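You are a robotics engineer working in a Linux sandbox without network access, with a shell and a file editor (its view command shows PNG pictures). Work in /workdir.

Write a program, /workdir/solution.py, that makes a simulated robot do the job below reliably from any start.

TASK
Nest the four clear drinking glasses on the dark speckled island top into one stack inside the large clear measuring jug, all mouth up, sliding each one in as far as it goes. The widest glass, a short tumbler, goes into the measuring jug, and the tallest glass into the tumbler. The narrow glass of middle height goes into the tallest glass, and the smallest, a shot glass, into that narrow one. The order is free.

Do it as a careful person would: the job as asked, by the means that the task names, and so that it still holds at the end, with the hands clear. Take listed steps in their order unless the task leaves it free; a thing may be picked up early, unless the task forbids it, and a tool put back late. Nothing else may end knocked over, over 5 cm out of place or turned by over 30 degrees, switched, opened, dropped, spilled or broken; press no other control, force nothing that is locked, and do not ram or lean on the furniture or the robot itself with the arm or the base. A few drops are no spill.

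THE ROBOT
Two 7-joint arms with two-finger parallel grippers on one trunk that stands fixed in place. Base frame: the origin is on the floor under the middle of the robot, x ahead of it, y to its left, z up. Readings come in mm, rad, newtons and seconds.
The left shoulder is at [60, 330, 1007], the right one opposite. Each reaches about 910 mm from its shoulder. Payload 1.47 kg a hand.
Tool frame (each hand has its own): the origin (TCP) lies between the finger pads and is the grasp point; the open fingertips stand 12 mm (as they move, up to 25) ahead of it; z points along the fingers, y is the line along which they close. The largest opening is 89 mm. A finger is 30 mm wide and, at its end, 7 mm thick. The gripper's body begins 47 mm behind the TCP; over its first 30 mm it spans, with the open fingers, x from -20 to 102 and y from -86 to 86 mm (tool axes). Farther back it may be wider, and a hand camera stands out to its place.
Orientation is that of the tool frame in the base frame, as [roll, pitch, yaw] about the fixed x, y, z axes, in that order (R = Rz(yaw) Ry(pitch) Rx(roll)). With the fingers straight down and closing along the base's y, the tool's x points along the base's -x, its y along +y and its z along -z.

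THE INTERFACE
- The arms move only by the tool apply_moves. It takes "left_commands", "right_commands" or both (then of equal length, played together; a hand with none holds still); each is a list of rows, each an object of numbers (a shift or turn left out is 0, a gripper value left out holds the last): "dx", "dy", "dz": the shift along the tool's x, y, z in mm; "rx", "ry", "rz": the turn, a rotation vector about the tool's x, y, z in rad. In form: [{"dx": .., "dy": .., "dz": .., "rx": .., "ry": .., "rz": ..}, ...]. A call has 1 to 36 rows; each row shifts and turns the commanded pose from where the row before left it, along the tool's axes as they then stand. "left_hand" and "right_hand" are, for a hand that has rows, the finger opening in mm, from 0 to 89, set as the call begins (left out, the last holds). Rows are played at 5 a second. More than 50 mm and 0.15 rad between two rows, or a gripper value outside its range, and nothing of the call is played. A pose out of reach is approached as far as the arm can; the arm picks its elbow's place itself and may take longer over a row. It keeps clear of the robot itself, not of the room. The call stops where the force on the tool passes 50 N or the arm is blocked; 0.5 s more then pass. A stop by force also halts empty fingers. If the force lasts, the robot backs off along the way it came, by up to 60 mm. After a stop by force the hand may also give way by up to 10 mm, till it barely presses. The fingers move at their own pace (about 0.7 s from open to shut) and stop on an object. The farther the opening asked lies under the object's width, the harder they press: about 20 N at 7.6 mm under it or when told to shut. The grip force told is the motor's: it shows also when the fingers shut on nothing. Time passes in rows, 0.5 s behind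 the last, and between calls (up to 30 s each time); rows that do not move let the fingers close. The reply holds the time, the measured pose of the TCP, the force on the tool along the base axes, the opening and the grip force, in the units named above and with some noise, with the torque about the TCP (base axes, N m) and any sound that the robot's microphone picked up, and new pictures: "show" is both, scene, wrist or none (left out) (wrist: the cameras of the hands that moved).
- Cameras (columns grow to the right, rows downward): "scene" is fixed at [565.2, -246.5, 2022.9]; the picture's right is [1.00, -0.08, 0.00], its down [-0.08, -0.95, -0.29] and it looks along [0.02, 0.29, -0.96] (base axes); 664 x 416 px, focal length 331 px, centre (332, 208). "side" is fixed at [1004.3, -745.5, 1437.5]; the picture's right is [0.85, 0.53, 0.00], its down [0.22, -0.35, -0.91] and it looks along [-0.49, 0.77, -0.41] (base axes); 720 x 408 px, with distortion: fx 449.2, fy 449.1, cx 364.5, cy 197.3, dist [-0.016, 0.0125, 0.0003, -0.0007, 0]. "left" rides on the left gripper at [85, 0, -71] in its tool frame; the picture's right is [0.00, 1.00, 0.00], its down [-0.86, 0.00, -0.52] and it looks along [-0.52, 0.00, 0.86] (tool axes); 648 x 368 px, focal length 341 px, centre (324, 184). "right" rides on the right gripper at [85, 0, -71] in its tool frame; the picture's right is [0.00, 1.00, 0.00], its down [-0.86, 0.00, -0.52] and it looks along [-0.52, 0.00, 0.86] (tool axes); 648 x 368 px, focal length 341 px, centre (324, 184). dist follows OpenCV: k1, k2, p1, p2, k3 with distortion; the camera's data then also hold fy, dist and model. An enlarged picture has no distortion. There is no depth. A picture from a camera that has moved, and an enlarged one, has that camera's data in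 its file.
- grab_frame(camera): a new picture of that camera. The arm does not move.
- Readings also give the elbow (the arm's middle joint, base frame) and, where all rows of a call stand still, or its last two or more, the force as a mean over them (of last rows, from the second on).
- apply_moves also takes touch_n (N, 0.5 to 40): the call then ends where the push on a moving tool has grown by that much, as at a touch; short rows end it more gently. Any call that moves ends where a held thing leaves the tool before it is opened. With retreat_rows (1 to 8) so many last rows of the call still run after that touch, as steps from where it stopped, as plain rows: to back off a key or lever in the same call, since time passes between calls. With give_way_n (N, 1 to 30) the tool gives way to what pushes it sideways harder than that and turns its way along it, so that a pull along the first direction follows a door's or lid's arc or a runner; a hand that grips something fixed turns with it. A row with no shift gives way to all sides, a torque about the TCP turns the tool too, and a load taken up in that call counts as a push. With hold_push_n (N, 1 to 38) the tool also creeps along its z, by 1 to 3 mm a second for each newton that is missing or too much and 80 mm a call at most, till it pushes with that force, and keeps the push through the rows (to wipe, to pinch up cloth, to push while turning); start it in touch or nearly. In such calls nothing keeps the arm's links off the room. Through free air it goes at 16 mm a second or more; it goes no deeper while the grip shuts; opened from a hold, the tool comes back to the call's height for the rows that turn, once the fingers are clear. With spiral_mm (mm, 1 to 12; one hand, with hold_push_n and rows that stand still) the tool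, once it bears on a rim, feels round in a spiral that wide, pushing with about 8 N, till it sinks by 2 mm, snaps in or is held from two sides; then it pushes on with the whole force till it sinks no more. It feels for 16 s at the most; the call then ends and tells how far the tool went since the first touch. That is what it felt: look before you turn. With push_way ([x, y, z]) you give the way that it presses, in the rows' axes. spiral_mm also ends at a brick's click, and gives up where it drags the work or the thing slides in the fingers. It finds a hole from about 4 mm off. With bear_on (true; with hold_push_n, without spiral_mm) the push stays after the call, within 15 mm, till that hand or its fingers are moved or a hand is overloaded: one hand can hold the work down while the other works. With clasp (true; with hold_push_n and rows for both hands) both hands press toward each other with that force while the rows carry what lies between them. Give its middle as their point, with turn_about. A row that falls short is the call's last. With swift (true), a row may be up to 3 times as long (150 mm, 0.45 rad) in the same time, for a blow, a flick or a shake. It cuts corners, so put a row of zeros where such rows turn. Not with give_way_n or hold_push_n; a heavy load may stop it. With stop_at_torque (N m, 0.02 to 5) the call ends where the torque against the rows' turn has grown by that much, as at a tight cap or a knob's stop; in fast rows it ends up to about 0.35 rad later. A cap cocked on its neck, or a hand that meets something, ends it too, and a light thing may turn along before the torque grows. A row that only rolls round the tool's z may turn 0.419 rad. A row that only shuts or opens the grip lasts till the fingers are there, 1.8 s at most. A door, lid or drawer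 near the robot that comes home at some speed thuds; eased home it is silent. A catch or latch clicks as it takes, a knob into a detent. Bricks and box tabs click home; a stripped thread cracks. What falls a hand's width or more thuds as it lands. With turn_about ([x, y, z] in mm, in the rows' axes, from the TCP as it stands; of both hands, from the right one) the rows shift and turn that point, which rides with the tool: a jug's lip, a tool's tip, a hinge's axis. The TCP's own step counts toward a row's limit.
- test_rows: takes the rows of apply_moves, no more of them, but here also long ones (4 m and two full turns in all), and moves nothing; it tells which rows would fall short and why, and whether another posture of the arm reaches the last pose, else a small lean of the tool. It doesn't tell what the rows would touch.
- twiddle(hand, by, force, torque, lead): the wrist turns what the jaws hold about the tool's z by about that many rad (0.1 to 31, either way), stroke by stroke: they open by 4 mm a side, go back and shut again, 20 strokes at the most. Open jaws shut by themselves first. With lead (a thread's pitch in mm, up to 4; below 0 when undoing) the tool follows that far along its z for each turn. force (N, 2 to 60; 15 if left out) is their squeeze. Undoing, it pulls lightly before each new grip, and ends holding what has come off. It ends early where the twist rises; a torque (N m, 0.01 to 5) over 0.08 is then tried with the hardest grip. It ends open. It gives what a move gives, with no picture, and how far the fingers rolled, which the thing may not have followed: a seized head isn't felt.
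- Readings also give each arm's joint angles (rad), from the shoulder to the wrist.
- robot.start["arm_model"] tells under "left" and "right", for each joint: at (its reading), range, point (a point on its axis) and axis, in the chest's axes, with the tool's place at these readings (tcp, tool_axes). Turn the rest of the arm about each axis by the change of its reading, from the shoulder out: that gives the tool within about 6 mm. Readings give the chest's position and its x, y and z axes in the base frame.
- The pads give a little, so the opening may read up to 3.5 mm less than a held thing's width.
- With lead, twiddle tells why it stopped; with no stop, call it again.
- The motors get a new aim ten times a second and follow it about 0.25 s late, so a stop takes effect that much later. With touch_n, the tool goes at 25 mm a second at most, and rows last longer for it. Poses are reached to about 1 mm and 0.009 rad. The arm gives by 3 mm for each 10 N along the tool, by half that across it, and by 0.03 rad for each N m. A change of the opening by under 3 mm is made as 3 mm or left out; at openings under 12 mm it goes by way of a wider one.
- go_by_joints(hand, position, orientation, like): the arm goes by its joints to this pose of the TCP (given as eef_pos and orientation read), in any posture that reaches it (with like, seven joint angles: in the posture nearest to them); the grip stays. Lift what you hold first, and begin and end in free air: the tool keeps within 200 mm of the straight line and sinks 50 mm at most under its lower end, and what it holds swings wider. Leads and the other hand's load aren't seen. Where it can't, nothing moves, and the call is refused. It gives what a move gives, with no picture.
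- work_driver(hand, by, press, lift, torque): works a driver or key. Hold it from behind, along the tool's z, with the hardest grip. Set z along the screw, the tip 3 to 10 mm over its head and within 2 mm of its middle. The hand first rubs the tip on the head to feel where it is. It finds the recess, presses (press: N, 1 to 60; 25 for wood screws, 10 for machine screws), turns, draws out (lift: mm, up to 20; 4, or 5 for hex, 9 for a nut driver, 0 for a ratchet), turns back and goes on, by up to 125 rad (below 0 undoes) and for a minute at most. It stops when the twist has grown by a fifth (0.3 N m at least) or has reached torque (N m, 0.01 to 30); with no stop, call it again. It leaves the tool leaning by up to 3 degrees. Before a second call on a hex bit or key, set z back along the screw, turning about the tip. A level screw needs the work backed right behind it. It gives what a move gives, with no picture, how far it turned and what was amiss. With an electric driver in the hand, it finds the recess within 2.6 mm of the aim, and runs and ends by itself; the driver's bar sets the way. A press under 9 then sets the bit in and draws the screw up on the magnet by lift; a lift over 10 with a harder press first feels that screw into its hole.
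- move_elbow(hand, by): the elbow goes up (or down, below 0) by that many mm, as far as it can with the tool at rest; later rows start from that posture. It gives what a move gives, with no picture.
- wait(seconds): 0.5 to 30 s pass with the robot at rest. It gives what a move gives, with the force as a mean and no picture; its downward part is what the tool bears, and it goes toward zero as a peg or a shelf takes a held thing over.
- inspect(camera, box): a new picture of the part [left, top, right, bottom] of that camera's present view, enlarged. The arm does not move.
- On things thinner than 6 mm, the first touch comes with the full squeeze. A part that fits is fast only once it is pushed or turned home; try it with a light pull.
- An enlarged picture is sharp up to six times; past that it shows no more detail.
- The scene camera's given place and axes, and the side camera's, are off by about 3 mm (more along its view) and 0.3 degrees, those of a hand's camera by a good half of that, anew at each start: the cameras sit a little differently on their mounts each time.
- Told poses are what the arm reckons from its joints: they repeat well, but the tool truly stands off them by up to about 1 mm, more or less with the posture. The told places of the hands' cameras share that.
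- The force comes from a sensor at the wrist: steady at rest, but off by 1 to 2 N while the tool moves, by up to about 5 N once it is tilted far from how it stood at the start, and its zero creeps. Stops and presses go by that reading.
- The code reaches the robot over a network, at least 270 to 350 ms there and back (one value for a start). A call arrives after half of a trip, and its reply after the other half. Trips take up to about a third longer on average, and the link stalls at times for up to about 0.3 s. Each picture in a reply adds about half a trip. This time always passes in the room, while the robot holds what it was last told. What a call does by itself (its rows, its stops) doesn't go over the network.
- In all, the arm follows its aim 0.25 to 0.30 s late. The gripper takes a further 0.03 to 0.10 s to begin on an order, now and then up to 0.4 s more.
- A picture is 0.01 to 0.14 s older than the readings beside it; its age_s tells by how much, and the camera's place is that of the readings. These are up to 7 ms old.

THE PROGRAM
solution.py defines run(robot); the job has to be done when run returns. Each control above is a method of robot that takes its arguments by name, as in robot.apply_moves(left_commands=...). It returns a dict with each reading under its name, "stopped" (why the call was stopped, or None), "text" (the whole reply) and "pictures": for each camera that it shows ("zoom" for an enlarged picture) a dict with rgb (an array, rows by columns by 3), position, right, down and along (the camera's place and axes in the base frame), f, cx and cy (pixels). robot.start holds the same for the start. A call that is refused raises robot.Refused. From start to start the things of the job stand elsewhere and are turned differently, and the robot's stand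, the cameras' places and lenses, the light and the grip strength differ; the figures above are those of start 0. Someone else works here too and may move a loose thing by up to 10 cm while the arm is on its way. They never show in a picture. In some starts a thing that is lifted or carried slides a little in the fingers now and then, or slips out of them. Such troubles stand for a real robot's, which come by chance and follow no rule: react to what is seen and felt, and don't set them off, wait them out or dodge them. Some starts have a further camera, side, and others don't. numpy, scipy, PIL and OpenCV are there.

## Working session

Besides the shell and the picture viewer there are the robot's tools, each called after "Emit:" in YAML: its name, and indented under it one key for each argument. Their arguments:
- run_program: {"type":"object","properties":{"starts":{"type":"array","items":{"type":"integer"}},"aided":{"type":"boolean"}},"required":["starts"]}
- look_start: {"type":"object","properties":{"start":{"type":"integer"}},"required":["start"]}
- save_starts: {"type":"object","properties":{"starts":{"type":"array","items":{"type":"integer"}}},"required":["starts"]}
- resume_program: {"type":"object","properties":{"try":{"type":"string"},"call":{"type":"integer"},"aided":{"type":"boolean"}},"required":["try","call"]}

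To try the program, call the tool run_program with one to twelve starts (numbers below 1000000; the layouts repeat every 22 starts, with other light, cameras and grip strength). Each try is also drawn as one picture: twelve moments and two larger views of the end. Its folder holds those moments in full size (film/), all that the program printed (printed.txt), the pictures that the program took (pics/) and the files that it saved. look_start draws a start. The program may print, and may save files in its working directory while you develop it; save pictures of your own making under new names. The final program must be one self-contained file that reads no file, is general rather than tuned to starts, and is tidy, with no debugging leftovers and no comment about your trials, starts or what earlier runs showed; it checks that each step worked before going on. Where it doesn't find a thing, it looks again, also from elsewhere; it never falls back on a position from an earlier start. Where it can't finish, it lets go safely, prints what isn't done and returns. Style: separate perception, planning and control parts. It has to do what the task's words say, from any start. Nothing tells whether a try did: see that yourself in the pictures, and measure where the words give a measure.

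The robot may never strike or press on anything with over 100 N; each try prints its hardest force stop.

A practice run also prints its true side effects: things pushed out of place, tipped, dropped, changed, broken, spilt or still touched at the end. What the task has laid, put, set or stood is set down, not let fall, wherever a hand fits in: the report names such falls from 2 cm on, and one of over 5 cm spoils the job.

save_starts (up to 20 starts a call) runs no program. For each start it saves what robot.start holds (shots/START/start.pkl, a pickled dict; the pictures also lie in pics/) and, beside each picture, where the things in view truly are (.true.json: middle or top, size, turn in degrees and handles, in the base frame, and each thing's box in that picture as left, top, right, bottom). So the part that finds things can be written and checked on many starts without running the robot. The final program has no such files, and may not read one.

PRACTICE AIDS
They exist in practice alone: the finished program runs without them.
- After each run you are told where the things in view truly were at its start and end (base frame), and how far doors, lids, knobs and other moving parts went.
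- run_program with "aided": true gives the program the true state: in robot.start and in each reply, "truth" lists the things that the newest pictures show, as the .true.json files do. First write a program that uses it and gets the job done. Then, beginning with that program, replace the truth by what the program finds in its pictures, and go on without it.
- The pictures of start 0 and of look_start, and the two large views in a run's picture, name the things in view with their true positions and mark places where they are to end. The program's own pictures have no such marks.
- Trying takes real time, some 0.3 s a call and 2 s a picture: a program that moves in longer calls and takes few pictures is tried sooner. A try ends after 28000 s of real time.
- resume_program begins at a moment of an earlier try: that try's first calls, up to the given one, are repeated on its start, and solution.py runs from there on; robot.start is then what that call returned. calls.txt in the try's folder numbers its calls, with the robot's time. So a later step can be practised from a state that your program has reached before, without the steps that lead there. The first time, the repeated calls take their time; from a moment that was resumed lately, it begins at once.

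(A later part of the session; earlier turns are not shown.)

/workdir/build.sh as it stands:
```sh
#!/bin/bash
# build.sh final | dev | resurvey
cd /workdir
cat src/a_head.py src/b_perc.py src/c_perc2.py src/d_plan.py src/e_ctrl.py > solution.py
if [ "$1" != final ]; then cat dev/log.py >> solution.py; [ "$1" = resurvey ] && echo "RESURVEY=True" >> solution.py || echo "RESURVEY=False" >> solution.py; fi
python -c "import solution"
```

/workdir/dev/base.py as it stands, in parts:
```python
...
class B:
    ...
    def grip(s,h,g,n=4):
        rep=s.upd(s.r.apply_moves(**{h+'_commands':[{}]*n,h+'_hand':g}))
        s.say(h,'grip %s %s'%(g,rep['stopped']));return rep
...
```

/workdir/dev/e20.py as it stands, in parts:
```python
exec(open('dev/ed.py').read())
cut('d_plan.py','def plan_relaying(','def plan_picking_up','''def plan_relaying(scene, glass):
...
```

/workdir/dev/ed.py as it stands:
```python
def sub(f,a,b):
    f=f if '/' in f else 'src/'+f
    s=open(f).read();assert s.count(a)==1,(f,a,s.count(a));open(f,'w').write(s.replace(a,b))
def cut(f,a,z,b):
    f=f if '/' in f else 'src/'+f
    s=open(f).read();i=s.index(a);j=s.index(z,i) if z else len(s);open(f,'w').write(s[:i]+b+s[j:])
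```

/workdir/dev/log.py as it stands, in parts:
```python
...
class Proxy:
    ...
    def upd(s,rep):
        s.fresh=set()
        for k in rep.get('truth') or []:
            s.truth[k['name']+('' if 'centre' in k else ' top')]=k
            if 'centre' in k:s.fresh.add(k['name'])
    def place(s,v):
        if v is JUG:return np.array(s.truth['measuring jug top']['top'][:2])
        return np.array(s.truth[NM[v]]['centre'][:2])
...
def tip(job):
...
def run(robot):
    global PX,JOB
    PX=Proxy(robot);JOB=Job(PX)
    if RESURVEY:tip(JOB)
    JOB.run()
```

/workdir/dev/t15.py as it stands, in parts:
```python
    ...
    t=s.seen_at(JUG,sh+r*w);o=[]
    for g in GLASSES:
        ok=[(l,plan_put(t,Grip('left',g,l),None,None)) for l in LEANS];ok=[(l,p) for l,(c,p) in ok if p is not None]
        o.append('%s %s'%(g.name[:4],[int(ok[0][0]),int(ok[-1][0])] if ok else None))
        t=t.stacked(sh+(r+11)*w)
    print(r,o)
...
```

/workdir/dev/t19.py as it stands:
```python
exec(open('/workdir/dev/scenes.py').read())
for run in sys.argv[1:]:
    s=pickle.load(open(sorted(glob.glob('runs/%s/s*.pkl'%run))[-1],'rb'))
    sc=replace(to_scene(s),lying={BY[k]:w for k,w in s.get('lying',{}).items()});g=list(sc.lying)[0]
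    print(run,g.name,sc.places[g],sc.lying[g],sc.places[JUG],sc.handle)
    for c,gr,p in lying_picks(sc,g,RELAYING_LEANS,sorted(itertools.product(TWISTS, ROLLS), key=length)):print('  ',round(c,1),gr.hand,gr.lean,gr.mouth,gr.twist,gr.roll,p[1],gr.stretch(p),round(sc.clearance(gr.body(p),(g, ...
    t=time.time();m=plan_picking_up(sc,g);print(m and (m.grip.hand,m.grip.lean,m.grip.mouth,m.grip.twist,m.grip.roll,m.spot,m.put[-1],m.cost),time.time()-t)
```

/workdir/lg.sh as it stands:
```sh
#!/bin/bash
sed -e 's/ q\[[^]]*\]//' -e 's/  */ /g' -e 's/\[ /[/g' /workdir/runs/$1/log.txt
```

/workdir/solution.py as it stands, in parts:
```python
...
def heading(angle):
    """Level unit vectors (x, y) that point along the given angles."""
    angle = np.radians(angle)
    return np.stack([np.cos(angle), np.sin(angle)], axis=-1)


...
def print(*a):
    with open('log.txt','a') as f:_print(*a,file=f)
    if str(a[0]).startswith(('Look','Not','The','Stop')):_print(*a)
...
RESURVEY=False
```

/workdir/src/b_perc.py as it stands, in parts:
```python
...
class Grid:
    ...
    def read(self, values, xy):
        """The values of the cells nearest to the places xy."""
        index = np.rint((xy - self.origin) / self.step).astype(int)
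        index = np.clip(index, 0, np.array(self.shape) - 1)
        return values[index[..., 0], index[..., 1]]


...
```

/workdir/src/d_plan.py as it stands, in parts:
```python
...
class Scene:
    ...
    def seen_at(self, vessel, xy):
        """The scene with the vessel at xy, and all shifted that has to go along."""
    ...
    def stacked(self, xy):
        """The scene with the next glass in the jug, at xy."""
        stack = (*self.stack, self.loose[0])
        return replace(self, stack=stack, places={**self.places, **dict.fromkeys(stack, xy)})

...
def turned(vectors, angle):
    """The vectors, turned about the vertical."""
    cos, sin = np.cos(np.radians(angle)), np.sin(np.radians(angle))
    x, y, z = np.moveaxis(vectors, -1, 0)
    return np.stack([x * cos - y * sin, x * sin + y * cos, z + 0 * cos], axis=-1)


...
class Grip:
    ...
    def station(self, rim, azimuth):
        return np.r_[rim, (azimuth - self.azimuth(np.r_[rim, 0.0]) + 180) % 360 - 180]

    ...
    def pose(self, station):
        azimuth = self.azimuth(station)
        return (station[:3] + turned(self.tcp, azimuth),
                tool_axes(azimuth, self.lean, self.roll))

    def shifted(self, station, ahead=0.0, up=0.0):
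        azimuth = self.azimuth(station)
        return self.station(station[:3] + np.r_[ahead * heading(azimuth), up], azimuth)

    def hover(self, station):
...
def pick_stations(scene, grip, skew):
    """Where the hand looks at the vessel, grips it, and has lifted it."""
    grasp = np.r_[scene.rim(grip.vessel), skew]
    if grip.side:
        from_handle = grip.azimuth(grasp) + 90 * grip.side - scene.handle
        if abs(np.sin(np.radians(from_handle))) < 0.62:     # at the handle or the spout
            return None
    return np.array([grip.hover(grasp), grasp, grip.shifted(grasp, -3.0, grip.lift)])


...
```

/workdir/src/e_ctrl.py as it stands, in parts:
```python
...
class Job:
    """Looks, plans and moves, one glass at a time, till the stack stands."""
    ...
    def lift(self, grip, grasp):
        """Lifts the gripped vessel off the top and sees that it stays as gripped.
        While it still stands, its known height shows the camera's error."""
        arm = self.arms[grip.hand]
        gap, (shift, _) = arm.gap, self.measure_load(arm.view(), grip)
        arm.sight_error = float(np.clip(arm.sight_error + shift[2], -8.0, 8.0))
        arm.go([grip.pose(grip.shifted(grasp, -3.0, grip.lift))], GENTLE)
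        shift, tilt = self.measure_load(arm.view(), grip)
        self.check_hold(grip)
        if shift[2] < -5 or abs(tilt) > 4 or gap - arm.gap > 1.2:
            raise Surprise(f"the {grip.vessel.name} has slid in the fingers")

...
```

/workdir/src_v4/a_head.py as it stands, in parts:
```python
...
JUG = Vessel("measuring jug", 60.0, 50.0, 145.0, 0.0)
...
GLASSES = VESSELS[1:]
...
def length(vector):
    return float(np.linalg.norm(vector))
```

Emit:
run_program:
  starts: [90,102,103,67]
  aided: true

```text
start 90: the program ran to its end; ended at 290 s after 137 calls; force stops 0; side effects: none; picture: runs/023_start90/film.png
truly, at the start (base frame, mm): tumbler middle [578.0, 78.0, 950.0], turned 100.0 degrees; measuring jug top [782.0, 43.0, 904.0], turned -20.0 degrees; tall glass middle [738.0, -254.0, 970.0], turned 84.0 degrees; tumbler top [578.0, 78.0, 908.0], turned 100.0 degrees; cider glass middle [636.0, 531.0, 955.0], turned 180.0 degrees; tall glass top [738.0, -254.0, 908.0], turned 84.0 degrees; tot glass middle [773.0, -109.0, 938.0], turned -144.0 degrees; cider glass top [636.0, 531.0, 908.0], turned 180.0 degrees
truly, at the end (base frame, mm): tumbler middle [790.0, 38.0, 954.0], turned 107.0 degrees; measuring jug top [783.0, 42.0, 904.0], turned -20.0 degrees; tall glass middle [789.0, 37.0, 989.0], turned 100.0 degrees; tumbler top [790.0, 38.0, 912.0], turned 107.0 degrees; cider glass middle [788.0, 37.0, 996.0], turned 133.0 degrees; tall glass top [789.0, 38.0, 926.0], turned 100.0 degrees; tot glass middle [788.0, 37.0, 1019.0], turned -154.0 degrees; cider glass top [789.0, 38.0, 949.0], turned 133.0 degrees
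truly, parts that move: string drawer slides from 0 (shut) to 257 (open) mm: 0 at the start, 0 to 0 on the way, 0 at the end; baking spoon drawer slides from 0 (shut) to 257 (open) mm: 0 at the start, 0 to 0 on the way, 0 at the end; napkin drawer slides from 0 (shut) to 257 (open) mm: 0 at the start, 0 to 0 on the way, 0 at the end

start 102: the program ran to its end; ended at 291 s after 136 calls; force stops 0; side effects: none; picture: runs/023_start102/film.png
truly, at the start (base frame, mm): tumbler middle [578.0, -292.0, 950.0], turned -174.0 degrees; measuring jug top [550.0, -491.0, 904.0], turned 117.0 degrees; tall glass middle [221.0, -675.0, 970.0], turned 3.0 degrees; tumbler top [578.0, -292.0, 908.0], turned -174.0 degrees; cider glass middle [791.0, -123.0, 955.0], turned 168.0 degrees; tall glass top [221.0, -675.0, 908.0], turned 3.0 degrees; tot glass middle [438.0, -613.0, 938.0], turned 113.0 degrees; cider glass top [791.0, -123.0, 908.0], turned 168.0 degrees
truly, at the end (base frame, mm): tumbler middle [546.0, -488.0, 954.0], turned 163.0 degrees; measuring jug top [551.0, -490.0, 904.0], turned 118.0 degrees; tall glass middle [546.0, -488.0, 989.0], turned -1.0 degrees; tumbler top [546.0, -488.0, 912.0], turned 163.0 degrees; cider glass middle [546.0, -488.0, 996.0], turned -178.0 degrees; tall glass top [546.0, -488.0, 927.0], turned -1.0 degrees; tot glass middle [546.0, -488.0, 1020.0], turned 147.0 degrees; cider glass top [546.0, -488.0, 949.0], turned -178.0 degrees; measuring jug middle [544.0, -477.0, 972.0], turned 118.0 degrees
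truly, parts that move: string drawer slides from 0 (shut) to 257 (open) mm: 0 at the start, 0 to 0 on the way, 0 at the end; baking spoon drawer slides from 0 (shut) to 257 (open) mm: 0 at the start, 0 to 0 on the way, 0 at the end; napkin drawer slides from 0 (shut) to 257 (open) mm: 0 at the start, 0 to 0 on the way, 0 at the end

start 103: the program ran to its end; ended at 354 s after 163 calls; force stops 0; side effects: none; picture: runs/023_start103/film.png
truly, at the start (base frame, mm): tumbler middle [638.0, 112.0, 950.0], turned -5.0 degrees; measuring jug top [843.0, -62.0, 904.0], turned 86.0 degrees; tall glass middle [713.0, -167.0, 970.0], turned 61.0 degrees; tumbler top [638.0, 112.0, 908.0], turned -5.0 degrees; cider glass middle [604.0, 383.0, 955.0], turned -3.0 degrees; tall glass top [713.0, -167.0, 908.0], turned 61.0 degrees; tot glass middle [800.0, -230.0, 938.0], turned 180.0 degrees; cider glass top [604.0, 383.0, 908.0], turned -3.0 degrees
truly, at the end (base frame, mm): tumbler middle [856.0, -58.0, 954.0], turned -36.0 degrees; measuring jug top [842.0, -62.0, 904.0], turned 85.0 degrees; tall glass middle [855.0, -59.0, 989.0], turned 66.0 degrees; tumbler top [856.0, -58.0, 912.0], turned -36.0 degrees; cider glass middle [855.0, -59.0, 996.0], turned -44.0 degrees; tall glass top [855.0, -58.0, 927.0], turned 66.0 degrees; tot glass middle [855.0, -59.0, 1020.0], turned -152.0 degrees; cider glass top [855.0, -59.0, 949.0], turned -44.0 degrees
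Looking again: stopped in row 5 (right hand): the held thing left the tool; the commanded pose is now the measured one.

start 67: the program ran to its end; ended at 313 s after 143 calls; force stops 0; side effects: none; picture: runs/023_start67/film.png
truly, at the start (base frame, mm): tumbler middle [580.0, -28.0, 950.0], turned -94.0 degrees; measuring jug top [799.0, 55.0, 904.0], turned 172.0 degrees; tall glass middle [726.0, -231.0, 970.0], turned 132.0 degrees; tumbler top [580.0, -28.0, 908.0], turned -94.0 degrees; cider glass middle [579.0, 393.0, 955.0], turned -29.0 degrees; tall glass top [726.0, -231.0, 908.0], turned 132.0 degrees; tot glass middle [863.0, -167.0, 938.0], turned -149.0 degrees; cider glass top [579.0, 393.0, 908.0], turned -29.0 degrees
truly, at the end (base frame, mm): tumbler middle [806.0, 49.0, 954.0], turned -68.0 degrees; measuring jug top [800.0, 54.0, 904.0], turned 172.0 degrees; tall glass middle [806.0, 49.0, 989.0], turned 147.0 degrees; tumbler top [806.0, 49.0, 912.0], turned -68.0 degrees; cider glass middle [806.0, 49.0, 996.0], turned -63.0 degrees; tall glass top [806.0, 49.0, 927.0], turned 147.0 degrees; tot glass middle [806.0, 49.0, 1019.0], turned -134.0 degrees; cider glass top [806.0, 49.0, 949.0], turned -63.0 degrees
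truly, parts that move: string drawer slides from 0 (shut) to 257 (open) mm: 0 at the start, 0 to 0 on the way, 0 at the end; baking spoon drawer slides from 0 (shut) to 257 (open) mm: 0 at the start, 0 to 0 on the way, 0 at the end; napkin drawer slides from 0 (shut) to 257 (open) mm: 0 at the start, 0 to 0 on the way, 0 at the end
```

```bash
cd /workdir && for s in 103 90; do ./lg.sh 022_start$s | grep -A9 "^Looking" | cut -c1-150; done; cat >> dev/log.py <<'E'
PRESET=0
E
python - <<'E'
exec(open('dev/ed.py').read())
sub('dev/log.py','    if RESURVEY:tip(JOB)\n','''    for g in GLASSES:
        if PX.truth and robot.start['clock']>5 and length(PX.place(g)-PX.place(JUG))<30:JOB.scene=JOB.scene.seen_at(JUG,PX.place(JUG)).stacked(PX.place(g))
    if RESURVEY:tip(JOB)
''')
sub('dev/log.py','PRESET=0\n','')
E
./build.sh dev
```

```text
Looking again: stopped in row 12 (right hand): the held thing left the tool; the commanded pose is now the measured one.
 61 t132.7 recover/withdraw r [748.4 -127.7 1200.9] gap 0.0/17 F[0.4 0. 2.1] HELD [35. 114.9 -203.3] tilt 88
 62 t134.6 recover/withdraw r [641.7 -158.6 1201.4] gap 0.0/16 F[0.4 -0.2 2.2] HELD [146.7 114.7 -203.8] tilt 89
 63 t137.2 search/park r [319.2 -548.8 1260.1] gap 0.0/17 F[0. 0.5 1.3]
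 64 t137.2 search/overview s
 65 t137.2 search/overview s
 66 t137.2 search/overview s
 67 t137.2 search/overview s
 68 t142.4 swing/go l [480.9 420.9 1259.4] gap 88.7/0 F[-0.1 0.2 0.5]
 69 t143.5 look_at/view l [481.2 421. 1259.2] gap 88.7/0 F[0. -0.4 0.1]
Looking again: stopped in row 6 (right hand): the held thing left the tool; the commanded pose is now the measured one.
122 t269.2 holds/set_gap r [741.6 -74.1 1056.3] gap 0.0/23 F[0. 2.3 -0.4] HELD [-7.1 -61. -89.8] tilt 87
123 t270.9 recover/withdraw r [740.9 -73.4 1156. ] gap 0.0/23 F[0.5 2. -0.2] HELD [-6.8 -61.9 -189.5] tilt 88
124 t272.8 recover/withdraw r [614.3 -122.4 1156.3] gap 0.0/22 F[0.5 2.3 -0.8] HELD [129.1 -60.4 -189.8] tilt 88
125 t276.1 search/park r [320.9 -548.4 1259.5] gap 0.0/22 F[0.7 0.9 0.5]
126 t276.1 search/overview s
127 t276.1 search/overview s
128 t276.1 search/overview s
129 t276.1 search/overview s
130 t283.3 swing/go l [695.4 142.4 1260.8] gap 62.6/0 F[0.7 0.3 -0.1]
```

Emit:
resume_program:
  try: "022_start103"
  call: 64
  aided: true

```text
start 103: the program crashed; ended at 140 s after 2 calls; force stops 0; side effects: tall glass tipped; picture: runs/024_start103/film.png
truly, at the start (base frame, mm): tumbler middle [638.0, 112.0, 950.0], turned -5.0 degrees; measuring jug top [843.0, -62.0, 904.0], turned 86.0 degrees; tall glass middle [713.0, -167.0, 970.0], turned 61.0 degrees; tumbler top [638.0, 112.0, 908.0], turned -5.0 degrees; cider glass middle [604.0, 383.0, 955.0], turned -3.0 degrees; tall glass top [713.0, -167.0, 908.0], turned 61.0 degrees; tot glass middle [800.0, -230.0, 938.0], turned 180.0 degrees; cider glass top [604.0, 383.0, 908.0], turned -3.0 degrees
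truly, at the end (base frame, mm): tumbler middle [857.0, -60.0, 954.0], turned -27.0 degrees; measuring jug top [842.0, -62.0, 904.0], turned 85.0 degrees; tall glass middle [756.0, -6.0, 928.0], turned 4.0 degrees; tumbler top [857.0, -60.0, 912.0], turned -27.0 degrees; cider glass middle [604.0, 383.0, 955.0], turned -3.0 degrees; tall glass top [756.0, -68.0, 926.0], turned 4.0 degrees; tot glass middle [800.0, -230.0, 938.0], turned 180.0 degrees; cider glass top [604.0, 383.0, 908.0], turned -3.0 degrees
truly, parts that move: string drawer slides from 0 (shut) to 257 (open) mm: 0 at the start, 0 to 0 on the way, 0 at the end; baking spoon drawer slides from 0 (shut) to 257 (open) mm: 0 at the start, 0 to 0 on the way, 0 at the end
Traceback (most recent call last):
  File "solution.py", line 1982, in run
    JOB.run()
    ~~~~~~~^^
  File "solution.py", line 1873, in run
    self.work()
    ~~~~~~~~~^^
  File "solution.py", line 1855, in work
    self.survey()
    ~~~~~~~~~~~^^
  File "solution.py", line 1953, in survey
    PX.grip=None;_sv(self,**k)
                 ~~~^^^^^^^^^^
  File "solution.py", line 1523, in survey
    views, spotter = self.search(thorough)
                     ~~~~~~~~~~~^^^^^^^^^^
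  File "solution.py", line 1508, in search
    views, looked = [self.overview()], []
                     ~~~~~~~~~~~~~^^
  File "solution.py", line 1480, in overview
    rows, columns = self.robot.start["pictures"]["scene"]["rgb"].shape[:2]
                    ~~~~~~~~~~~~~~~~~~~~~~~~~~~~^^^^^^^^^
KeyError: 'scene'
```

Emit:
resume_program:
  try: "022_start90"
  call: 131
  aided: true

```text
start 90: the program crashed; ended at 289 s after 2 calls; force stops 0; side effects: tot glass tipped; picture: runs/025_start90/film.png
truly, at the start (base frame, mm): tumbler middle [578.0, 78.0, 950.0], turned 100.0 degrees; measuring jug top [782.0, 43.0, 904.0], turned -20.0 degrees; tall glass middle [738.0, -254.0, 970.0], turned 84.0 degrees; tumbler top [578.0, 78.0, 908.0], turned 100.0 degrees; cider glass middle [636.0, 531.0, 955.0], turned 180.0 degrees; tall glass top [738.0, -254.0, 908.0], turned 84.0 degrees; tot glass middle [773.0, -109.0, 938.0], turned -144.0 degrees; cider glass top [636.0, 531.0, 908.0], turned 180.0 degrees
truly, at the end (base frame, mm): tumbler middle [785.0, 41.0, 954.0], turned 118.0 degrees; measuring jug top [782.0, 42.0, 904.0], turned -21.0 degrees; tall glass middle [785.0, 42.0, 989.0], turned 105.0 degrees; tumbler top [785.0, 41.0, 912.0], turned 118.0 degrees; cider glass middle [785.0, 42.0, 998.0], turned 135.0 degrees; tall glass top [785.0, 41.0, 927.0], turned 105.0 degrees; tot glass middle [761.0, -132.0, 921.0], turned -166.0 degrees; cider glass top [785.0, 42.0, 951.0], turned 135.0 degrees
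truly, parts that move: string drawer slides from 0 (shut) to 257 (open) mm: 0 at the start, 0 to 0 on the way, 0 at the end; baking spoon drawer slides from 0 (shut) to 257 (open) mm: 0 at the start, 0 to 0 on the way, 0 at the end; napkin drawer slides from 0 (shut) to 257 (open) mm: 0 at the start, 0 to 0 on the way, 0 at the end
Traceback (most recent call last):
  File "solution.py", line 1982, in run
    JOB.run()
    ~~~~~~~^^
  File "solution.py", line 1873, in run
    self.work()
    ~~~~~~~~~^^
  File "solution.py", line 1855, in work
    self.survey()
    ~~~~~~~~~~~^^
  File "solution.py", line 1953, in survey
    PX.grip=None;_sv(self,**k)
                 ~~~^^^^^^^^^^
  File "solution.py", line 1523, in survey
    views, spotter = self.search(thorough)
                     ~~~~~~~~~~~^^^^^^^^^^
  File "solution.py", line 1508, in search
    views, looked = [self.overview()], []
                     ~~~~~~~~~~~~~^^
  File "solution.py", line 1480, in overview
    rows, columns = self.robot.start["pictures"]["scene"]["rgb"].shape[:2]
                    ~~~~~~~~~~~~~~~~~~~~~~~~~~~~^^^^^^^^^
KeyError: 'scene'
```

```bash
cd /workdir && python - <<'E'
exec(open('dev/ed.py').read())
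sub('dev/log.py','    PX=Proxy(robot);JOB=Job(PX)\n','''    PX=Proxy(robot)
    if 'scene' not in robot.start['pictures']:
        r=robot.apply_moves(left_commands=[{}],right_commands=[{}],show='both');PX.start=PX.last=r;PX.upd(r)
    JOB=Job(PX)
''')
sub('dev/log.py',"robot.start['clock']>5","PX.start['clock']>5")
E
./build.sh dev
```

```text
(no output)
```

Emit:
resume_program:
  try: "022_start103"
  call: 64
  aided: true

```text
start 103: the program ran to its end; ended at 788 s after 286 calls; force stops 0; side effects: none; picture: runs/026_start103/film.png
truly, at the start (base frame, mm): tumbler middle [638.0, 112.0, 950.0], turned -5.0 degrees; measuring jug top [843.0, -62.0, 904.0], turned 86.0 degrees; tall glass middle [713.0, -167.0, 970.0], turned 61.0 degrees; tumbler top [638.0, 112.0, 908.0], turned -5.0 degrees; cider glass middle [604.0, 383.0, 955.0], turned -3.0 degrees; tall glass top [713.0, -167.0, 908.0], turned 61.0 degrees; tot glass middle [800.0, -230.0, 938.0], turned 180.0 degrees; cider glass top [604.0, 383.0, 908.0], turned -3.0 degrees
truly, at the end (base frame, mm): tumbler middle [862.0, -59.0, 954.0], turned -30.0 degrees; measuring jug top [846.0, -60.0, 904.0], turned 82.0 degrees; tall glass middle [862.0, -60.0, 989.0], turned 2.0 degrees; tumbler top [862.0, -59.0, 912.0], turned -30.0 degrees; cider glass middle [862.0, -60.0, 996.0], turned -36.0 degrees; tall glass top [862.0, -60.0, 927.0], turned 2.0 degrees; tot glass middle [862.0, -60.0, 1020.0], turned 178.0 degrees; cider glass top [862.0, -60.0, 949.0], turned -36.0 degrees
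truly, parts that move: pepper mill top turns from 0 (shut) to 360 (open) degrees: -0 at the start, -0 to -0 on the way, -0 at the end
Looking again: the tall glass has slid in the fingers.
```

Emit:
resume_program:
  try: "022_start90"
  call: 131
  aided: true

```text
start 90: the program ran to its end; ended at 681 s after 178 calls; force stops 0; side effects: none; picture: runs/027_start90/film.png
truly, at the start (base frame, mm): tumbler middle [578.0, 78.0, 950.0], turned 100.0 degrees; measuring jug top [782.0, 43.0, 904.0], turned -20.0 degrees; tall glass middle [738.0, -254.0, 970.0], turned 84.0 degrees; tumbler top [578.0, 78.0, 908.0], turned 100.0 degrees; cider glass middle [636.0, 531.0, 955.0], turned 180.0 degrees; tall glass top [738.0, -254.0, 908.0], turned 84.0 degrees; tot glass middle [773.0, -109.0, 938.0], turned -144.0 degrees; cider glass top [636.0, 531.0, 908.0], turned 180.0 degrees
truly, at the end (base frame, mm): tumbler middle [785.0, 41.0, 954.0], turned 118.0 degrees; measuring jug top [782.0, 42.0, 904.0], turned -21.0 degrees; tall glass middle [785.0, 41.0, 989.0], turned 105.0 degrees; tumbler top [785.0, 41.0, 912.0], turned 118.0 degrees; cider glass middle [785.0, 41.0, 996.0], turned 135.0 degrees; tall glass top [785.0, 41.0, 927.0], turned 105.0 degrees; tot glass middle [785.0, 41.0, 1020.0], turned -115.0 degrees; cider glass top [785.0, 41.0, 949.0], turned 135.0 degrees
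truly, parts that move: pepper mill top turns from 0 (shut) to 360 (open) degrees: -0 at the start, -0 to -0 on the way, -0 at the end; string drawer slides from 0 (shut) to 257 (open) mm: 0 at the start, 0 to 0 on the way, 0 at the end; baking spoon drawer slides from 0 (shut) to 257 (open) mm: 0 at the start, 0 to 0 on the way, 0 at the end
```

```bash
cd /workdir && for r in 026_start103 027_start90; do ./lg.sh $r | grep -v "swing/go\|look_at/view\|overview\|survey \|park" | awk '/^MOVE/{n++} n<=2' | cut -c1-175; echo; done; ./lg.sh 026_start103 | grep -B7 "^Looking" | cut -c1-170;  ./lg.sh 026_start103 | grep "jug now"| cut -c1-200
```

```text
 lying tall glass [755. -7.5] 90.0 {'name': 'tall glass', 'centre': [756.0, -6.0, 928.0], 'size': [62.0, 59.0, 140.0], 'yaw': 4.0, 'tilt': 89, 'foot_top_z': [887.0, 968.0]}
MOVE left tall glass[560 78] L15 s0 sk-64,0 c5 $40 cpu 51 (180.0, 0.0, 21.0)
 57 t286.1 approach/set_gap l [320.6 548.5 1260. ] gap 76.8/0 F[0.2 -0.3 -0.2]
 59 t292.9 travel/go l [749.1 25.5 1093.3] gap 76.8/0 F[1. -0.9 -0.1]
 60 t297.7 travel/feel l [751.1 25.7 999.3] gap 76.8/0 F[0. -0.3 0.2]
 61 t301.0 grasp/feel l [751.3 25.9 941. ] gap 76.8/0 F[0.2 -0.5 0. ]
 62 t302.6 grasp/set_gap l [751.2 25.9 941.4] gap 58.0/22 F[-0.1 -0.2 0.1] HELD [-2. -0.3 -43.2] tilt 89
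 63 t304.0 pick_up/go l [750.2 29.8 955.2] gap 57.6/22 F[0.2 -0.2 -2.1] HELD [-3.2 3.2 -49. ] tilt 81
 64 t307.2 travel/go l [749.2 30.1 1075.6] gap 57.6/21 F[-0.9 -0.4 -2.7] HELD [-3. 5.4 -51.4] tilt 79 [measuring jug now [850 -45 973 1 0]] [tumbler now [862 -59 955 1 0]]
 65 t311.1 travel/go l [636.3 62.3 954.9] gap 57.6/21 F[-0.1 -0.7 -1.6] HELD [-2.1 4.6 -48.7] tilt 82
 66 t313.9 travel/go l [528.4 88.2 954.5] gap 57.1/20 F[0. -0.2 -2.6] HELD [-1.1 4.6 -48.3] tilt 82
 67 t316.1 lower/feel l [528.3 88.5 946.4] gap 57.1/20 F[-0.3 -0.4 -2.6] HELD [-1.3 2.9 -45.2] tilt 86 STOP touch
 68 t317.6 pick_up/set_gap l [528.4 88. 947.7] gap 76.8/0 F[0.3 -0.1 -0.1] [tall glass now [562 85 928 88 0]]
 69 t320.2 pick_up/withdraw l [529.2 88.9 1157.5] gap 76.8/0 F[0.3 -0.2 -0.4]
 70 t321.9 pick_up/withdraw l [441.8 131.1 1156.8] gap 76.8/0 F[0.1 -0.5 0. ] [tall glass now [561 82 928 89 0]]
 lying tall glass [560. 80.] 156.0 {'name': 'tall glass', 'centre': [561.0, 82.0, 928.0], 'size': [62.0, 59.0, 140.0], 'yaw': 70.0, 'tilt': 89, 'foot_top_z': [887.0, 968.0]}
MOVE right tall glass[562 -83] L-12 s0 sk116,0 c16 $15 cpu 78 (0.0, 0.0, 0.0)
127 t449.8 approach/set_gap r [726.9 -166.6 1260.2] gap 72.4/0 F[0.3 0.1 2. ]
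129 t456.3 travel/raise_elbow r [412.9 -1. 1153.4] gap 72.4/0 F[-0.1 0.1 0.8]
130 t458.2 travel/go r [529.2 94.4 1104.9] gap 72.4/0 F[0.3 0.6 1.2]
131 t463.5 travel/feel r [530.2 93.2 996.6] gap 72.4/0 F[0.1 0.3 1.4]
132 t466.9 grasp/feel r [529.3 93.4 937. ] gap 72.4/0 F[-0.2 0.2 1. ]
133 t468.6 grasp/set_gap r [529. 93.9 938.1] gap 60.0/22 F[-0.1 0.7 3. ] HELD [0.4 -0.7 -43.2] tilt 89
134 t470.1 pick_up/go r [531.6 92.3 951.2] gap 60.0/22 F[0. -0.3 -1.5] HELD [0.8 -0.4 -48.3] tilt 82
135 t471.8 travel/raise_elbow r [532.1 92.7 950.9] gap 60.0/22 F[-0.3 0.2 -0.8] HELD [1.1 0.2 -49. ] tilt 82
136 t474.7 travel/go r [562.1 31.6 951.7] gap 60.0/22 F[-0.2 0. -1.1] HELD [1.4 -1.2 -48.8] tilt 82
137 t477.7 travel/go r [593.1 -69.5 952. ] gap 60.0/22 F[0. -0.1 -1.9] HELD [1.1 -1.2 -49.1] tilt 82
138 t482.7 pick_up/go r [556.4 -85.9 1019.2] gap 60.0/22 F[0.4 -0.3 -0.7] HELD [49.7 -1.1 -66.3] tilt 8
139 t485.6 lower/feel r [556.5 -86.1 1006. ] gap 60.0/21 F[1.1 -0.8 2.2] HELD [8.4 -0.9 2.7] tilt 8 STOP touch
140 t487.1 pick_up/set_gap r [556.7 -86.2 1006. ] gap 72.4/0 F[0.3 -0.4 2.4] [tall glass now [581 -76 971 1 0]]
141 t489.6 pick_up/withdraw r [555.8 -86.3 1222.7] gap 72.4/0 F[0.3 -0.5 2.3]
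142 t490.8 pick_up/withdraw r [556.8 -86.3 1223.6] gap 72.4/0 F[0.2 -0.5 2.4]

 lying shot glass [760. -130.] 282.0 {'name': 'tot glass', 'centre': [761.0, -132.0, 921.0], 'size': [48.0, 46.0, 75.0], 'yaw': -166.0, 'tilt': 88, 'foot_top_z': [887.0, 955.0
MOVE right shot glass[596 -55] L30 s0 sk59,0 c9 $31 cpu 15 (180.0, -27.0, 0.0)
 50 t398.6 approach/set_gap r [530.6 -158.7 1259.3] gap 80.1/0 F[0.1 1.9 -0.3]
 52 t403.4 travel/go r [762.3 -142.7 1048.5] gap 80.1/0 F[-0.1 0.2 0.4]
 53 t407.0 travel/feel r [762.7 -141.8 981.8] gap 80.1/0 F[0.1 0.3 0.2]
 54 t410.1 grasp/feel r [762.4 -142.7 929.8] gap 80.1/0 F[0. 0.7 -0.1]
 55 t412.4 grasp/set_gap r [762.8 -142.6 931.8] gap 45.8/28 F[0.4 0.6 2.8] HELD [-1.7 0.6 -17.7] tilt 88
 56 t413.9 pick_up/go r [761.9 -145.1 943.7] gap 45.8/28 F[-0.1 0.5 -1. ] HELD [-2.2 0.6 -17.6] tilt 88
 57 t416.8 travel/go r [671.9 -104.3 946.1] gap 45.8/28 F[-0.1 0.6 -1.1] HELD [-1.4 1.2 -18. ] tilt 87
 58 t419.1 travel/go r [585.5 -61.4 945.1] gap 45.8/28 F[0.3 0.9 -1.1] HELD [-2.5 0.9 -18. ] tilt 87
 59 t422.0 lower/feel r [585.8 -60.1 932.1] gap 45.8/27 F[0.3 1.3 0.8] HELD [-1.5 1.2 -18. ] tilt 88 STOP touch
 60 t423.7 pick_up/set_gap r [585.8 -60. 932.1] gap 78.8/0 F[0.2 1.3 0.3] [shot glass now [595 -54 921 88 0]]
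 61 t427.0 pick_up/withdraw r [585.1 -59.4 1153.3] gap 78.8/0 F[0.3 1.4 0.2]
 62 t429.3 pick_up/withdraw r [515.7 -96.2 1155.8] gap 79.1/0 F[0.3 1.5 0.1]
 lying shot glass [595. -55.] 207.0 {'name': 'tot glass', 'centre': [595.0, -54.0, 921.0], 'size': [48.0, 46.0, 75.0], 'yaw': 121.0, 'tilt': 88, 'foot_top_z': [887.0, 955.0]}
MOVE left shot glass[597 110] L-20 s0 sk-117,-25 c5 $40 cpu 28 (0.0, 0.0, 0.0)
112 t540.0 approach/set_gap l [320.6 548.6 1260. ] gap 58.8/0 F[1.2 0.8 -0.3]
114 t549.4 travel/go l [584.5 -60.3 1122.6] gap 58.8/0 F[1.3 0.6 -0.6]
115 t556.9 travel/feel l [582.6 -61.7 982.2] gap 58.8/0 F[1.3 0.6 -0.2]
116 t560.0 grasp/feel l [584.2 -60.9 929.2] gap 58.8/0 F[1.2 0.4 -0.1]
117 t562.0 grasp/set_gap l [584.3 -61.2 929.7] gap 46.5/28 F[1.1 0.5 -0.2] HELD [-0.3 -1.5 -15.6] tilt 88
118 t563.7 pick_up/go l [586.2 -59.3 945.5] gap 46.5/28 F[1.3 0.7 -1.5] HELD [0. -0.7 -15.4] tilt 88
119 t566.4 travel/go l [595.3 16.3 945.9] gap 46.5/28 F[1.2 0.4 -1.5] HELD [-0.3 -0.7 -14.8] tilt 88
120 t568.9 travel/go l [606.8 101.2 945.8] gap 46.5/28 F[0.9 0.7 -1.3] HELD [-0.6 -1.2 -14.7] tilt 88
121 t572.6 pick_up/go l [591.9 116.6 966.1] gap 46.5/28 F[1. 0.6 -1.3] HELD [20.1 -1.5 -20. ] tilt 2
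122 t575.6 lower/feel l [592. 116.4 951.2] gap 46.5/28 F[1.2 0.4 0.2] HELD [-1.1 -1.4 0.5] tilt 2 STOP touch
123 t577.0 pick_up/set_gap l [592. 116.4 951.2] gap 58.4/0 F[0.9 0.8 0.2] [shot glass now [595 109 938 0 0]]
124 t579.5 pick_up/withdraw l [592. 115.7 1175.2] gap 58.4/0 F[1.3 0.4 0.1]
125 t580.6 pick_up/withdraw l [591.3 117.3 1174.6] gap 58.4/0 F[1.1 0.7 -0.1]

170 t545.7 grasp/feel r [573.8 -79.4 1038.3] gap 84.3/0 F[0.4 -0.3 2.1]
171 t548.2 grasp/set_gap r [574.8 -79.5 1038.6] gap 61.5/22 F[0.1 -0.3 2.2] HELD [-0.1 -0.4 1.5] tilt 0
172 t549.3 lift/view r [574.7 -79.4 1038.4] gap 61.5/22 F[0.4 -0.3 1.9] HELD [0.4 0.4 1.7] tilt 0
 held [-0.1 1.3 0. ] tilt 0.2
173 t552.7 lift/go r [569.8 -80.3 1073.8] gap 62.1/22 F[0.3 -0.3 -0.3] HELD [0.3 0.2 -19.7] tilt 0
174 t553.8 lift/view r [569.8 -80.4 1073.8] gap 62.1/22 F[0.3 -0.4 -0.4] HELD [0.3 0.3 -19.7] tilt 0
 held [-0.8 0.6 -18. ] tilt 0.4
Looking again: the tall glass has slid in the fingers.
 64 t307.2 travel/go l [749.2 30.1 1075.6] gap 57.6/21 F[-0.9 -0.4 -2.7] HELD [-3. 5.4 -51.4] tilt 79 [measuring jug now [850 -45 973 1 0]] [tumbler now [862 -59 955 1 0]]
```

```bash
cd /workdir && cat > dev/e22.py <<'E'
exec(open('dev/ed.py').read())
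sub('d_plan.py','''    def shifted(self, station, ahead=0.0, up=0.0):
        azimuth = self.azimuth(station)
        return self.station(station[:3] + np.r_[ahead * heading(azimuth), up], azimuth)
''','''    def shifted(self, station, ahead=0.0, up=0.0, left=0.0):
        azimuth = self.azimuth(station)
        return self.station(station[:3] + turned(np.array([ahead, left, up]), azimuth), azimuth)

    def lifted(self, station):
        """The station at which the gripped vessel is just off the top."""
        return self.shifted(station, -3.0, self.lift, -0.6 * self.roll)
''')
sub('d_plan.py','grasp, grip.shifted(grasp, -3.0, grip.lift)])','grasp, grip.lifted(grasp)])')
sub('e_ctrl.py','grip.pose(grip.shifted(grasp, -3.0, grip.lift))','grip.pose(grip.lifted(grasp))')
E
python dev/e22.py; python dev/t19.py 022_start103 | tail -1; ./build.sh final
cat > dev/lint.py <<'E'
import ast,re,collections
s=open('/workdir/solution.py').read();t=ast.parse(s)
words=collections.Counter(re.findall(r'[A-Za-z_]\w*',s))
for n in ast.walk(t):
    if isinstance(n,(ast.FunctionDef,ast.ClassDef)):
        if words[n.name]<2:print('unused',n.name)
        if n.end_lineno-n.lineno>34 and isinstance(n,ast.FunctionDef):print('long',n.name,n.end_lineno-n.lineno)
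    if isinstance(n,ast.FunctionDef):
        st={x.id for x in ast.walk(n) if isinstance(x,ast.Name) and isinstance(x.ctx,ast.Store)}|{a.arg for a in n.args.args}
        ld={x.id for x in ast.walk(n) if isinstance(x,ast.Name) and isinstance(x.ctx,ast.Load)}
        if st-ld-{'_','self'}:print('unused var',n.name,st-ld-{'_','self'})
    if isinstance(n,ast.Name) and isinstance(n.ctx,ast.Store) and n.id.isupper() and words[n.id]<2:print('unused const',n.id)
    if isinstance(n,ast.alias) and words[n.asname or n.name]<2:print('unused import',n.name)
    if isinstance(n,ast.Attribute) and isinstance(n.ctx,ast.Store) and words[n.attr]<2:print('unused attr',n.attr)
print('no doc:',[n.name for n in ast.walk(t) if isinstance(n,(ast.FunctionDef,ast.ClassDef)) and not ast.get_docstring(n) and not n.name.startswith('_')])
print('lines',s.count('\n'),'long',[(i+1,len(l)) for i,l in enumerate(s.split('\n')) if len(l)>96])
E
python dev/lint.py
```

```text
('left', 30.0, 180.0, 0.0, 12.0, array([560.5,  77.3]), array([ 560.5,   77.3, 1040. ,    0. ]), np.float64(32.05976858837277)) 0.7153849601745605
no doc: ['Vessel', 'bearing', 'length', 'rim_score', 'foot_score', 'disc', 'grips_for', 'steps', 'plan_pick', 'plan_picking_up', 'plan_fetch', 'pick_cost', 'rest_pose', 'nearer_hand', 'run', 'between', 'around', 'padded', 'place', 'places', 'hide_rim', 'project', 'pixel_size', 'at', 'edge', 'add', 'evidence', 'share', 'distance_to', 'loose', 'standing', 'rim', 'rim_heights', 'laid', 'jug_can_glide', 'set_lean', 'is_like', 'azimuth', 'station', 'station_of', 'pose', 'shifted', 'hover', 'suits', 'roomy', 'park', 'view', 'station', 'check_hold', 'rise', 'approach', 'carry_out', 'work', 'run', 'merit', 'post', 'sweep']
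lines 1888 long []
```

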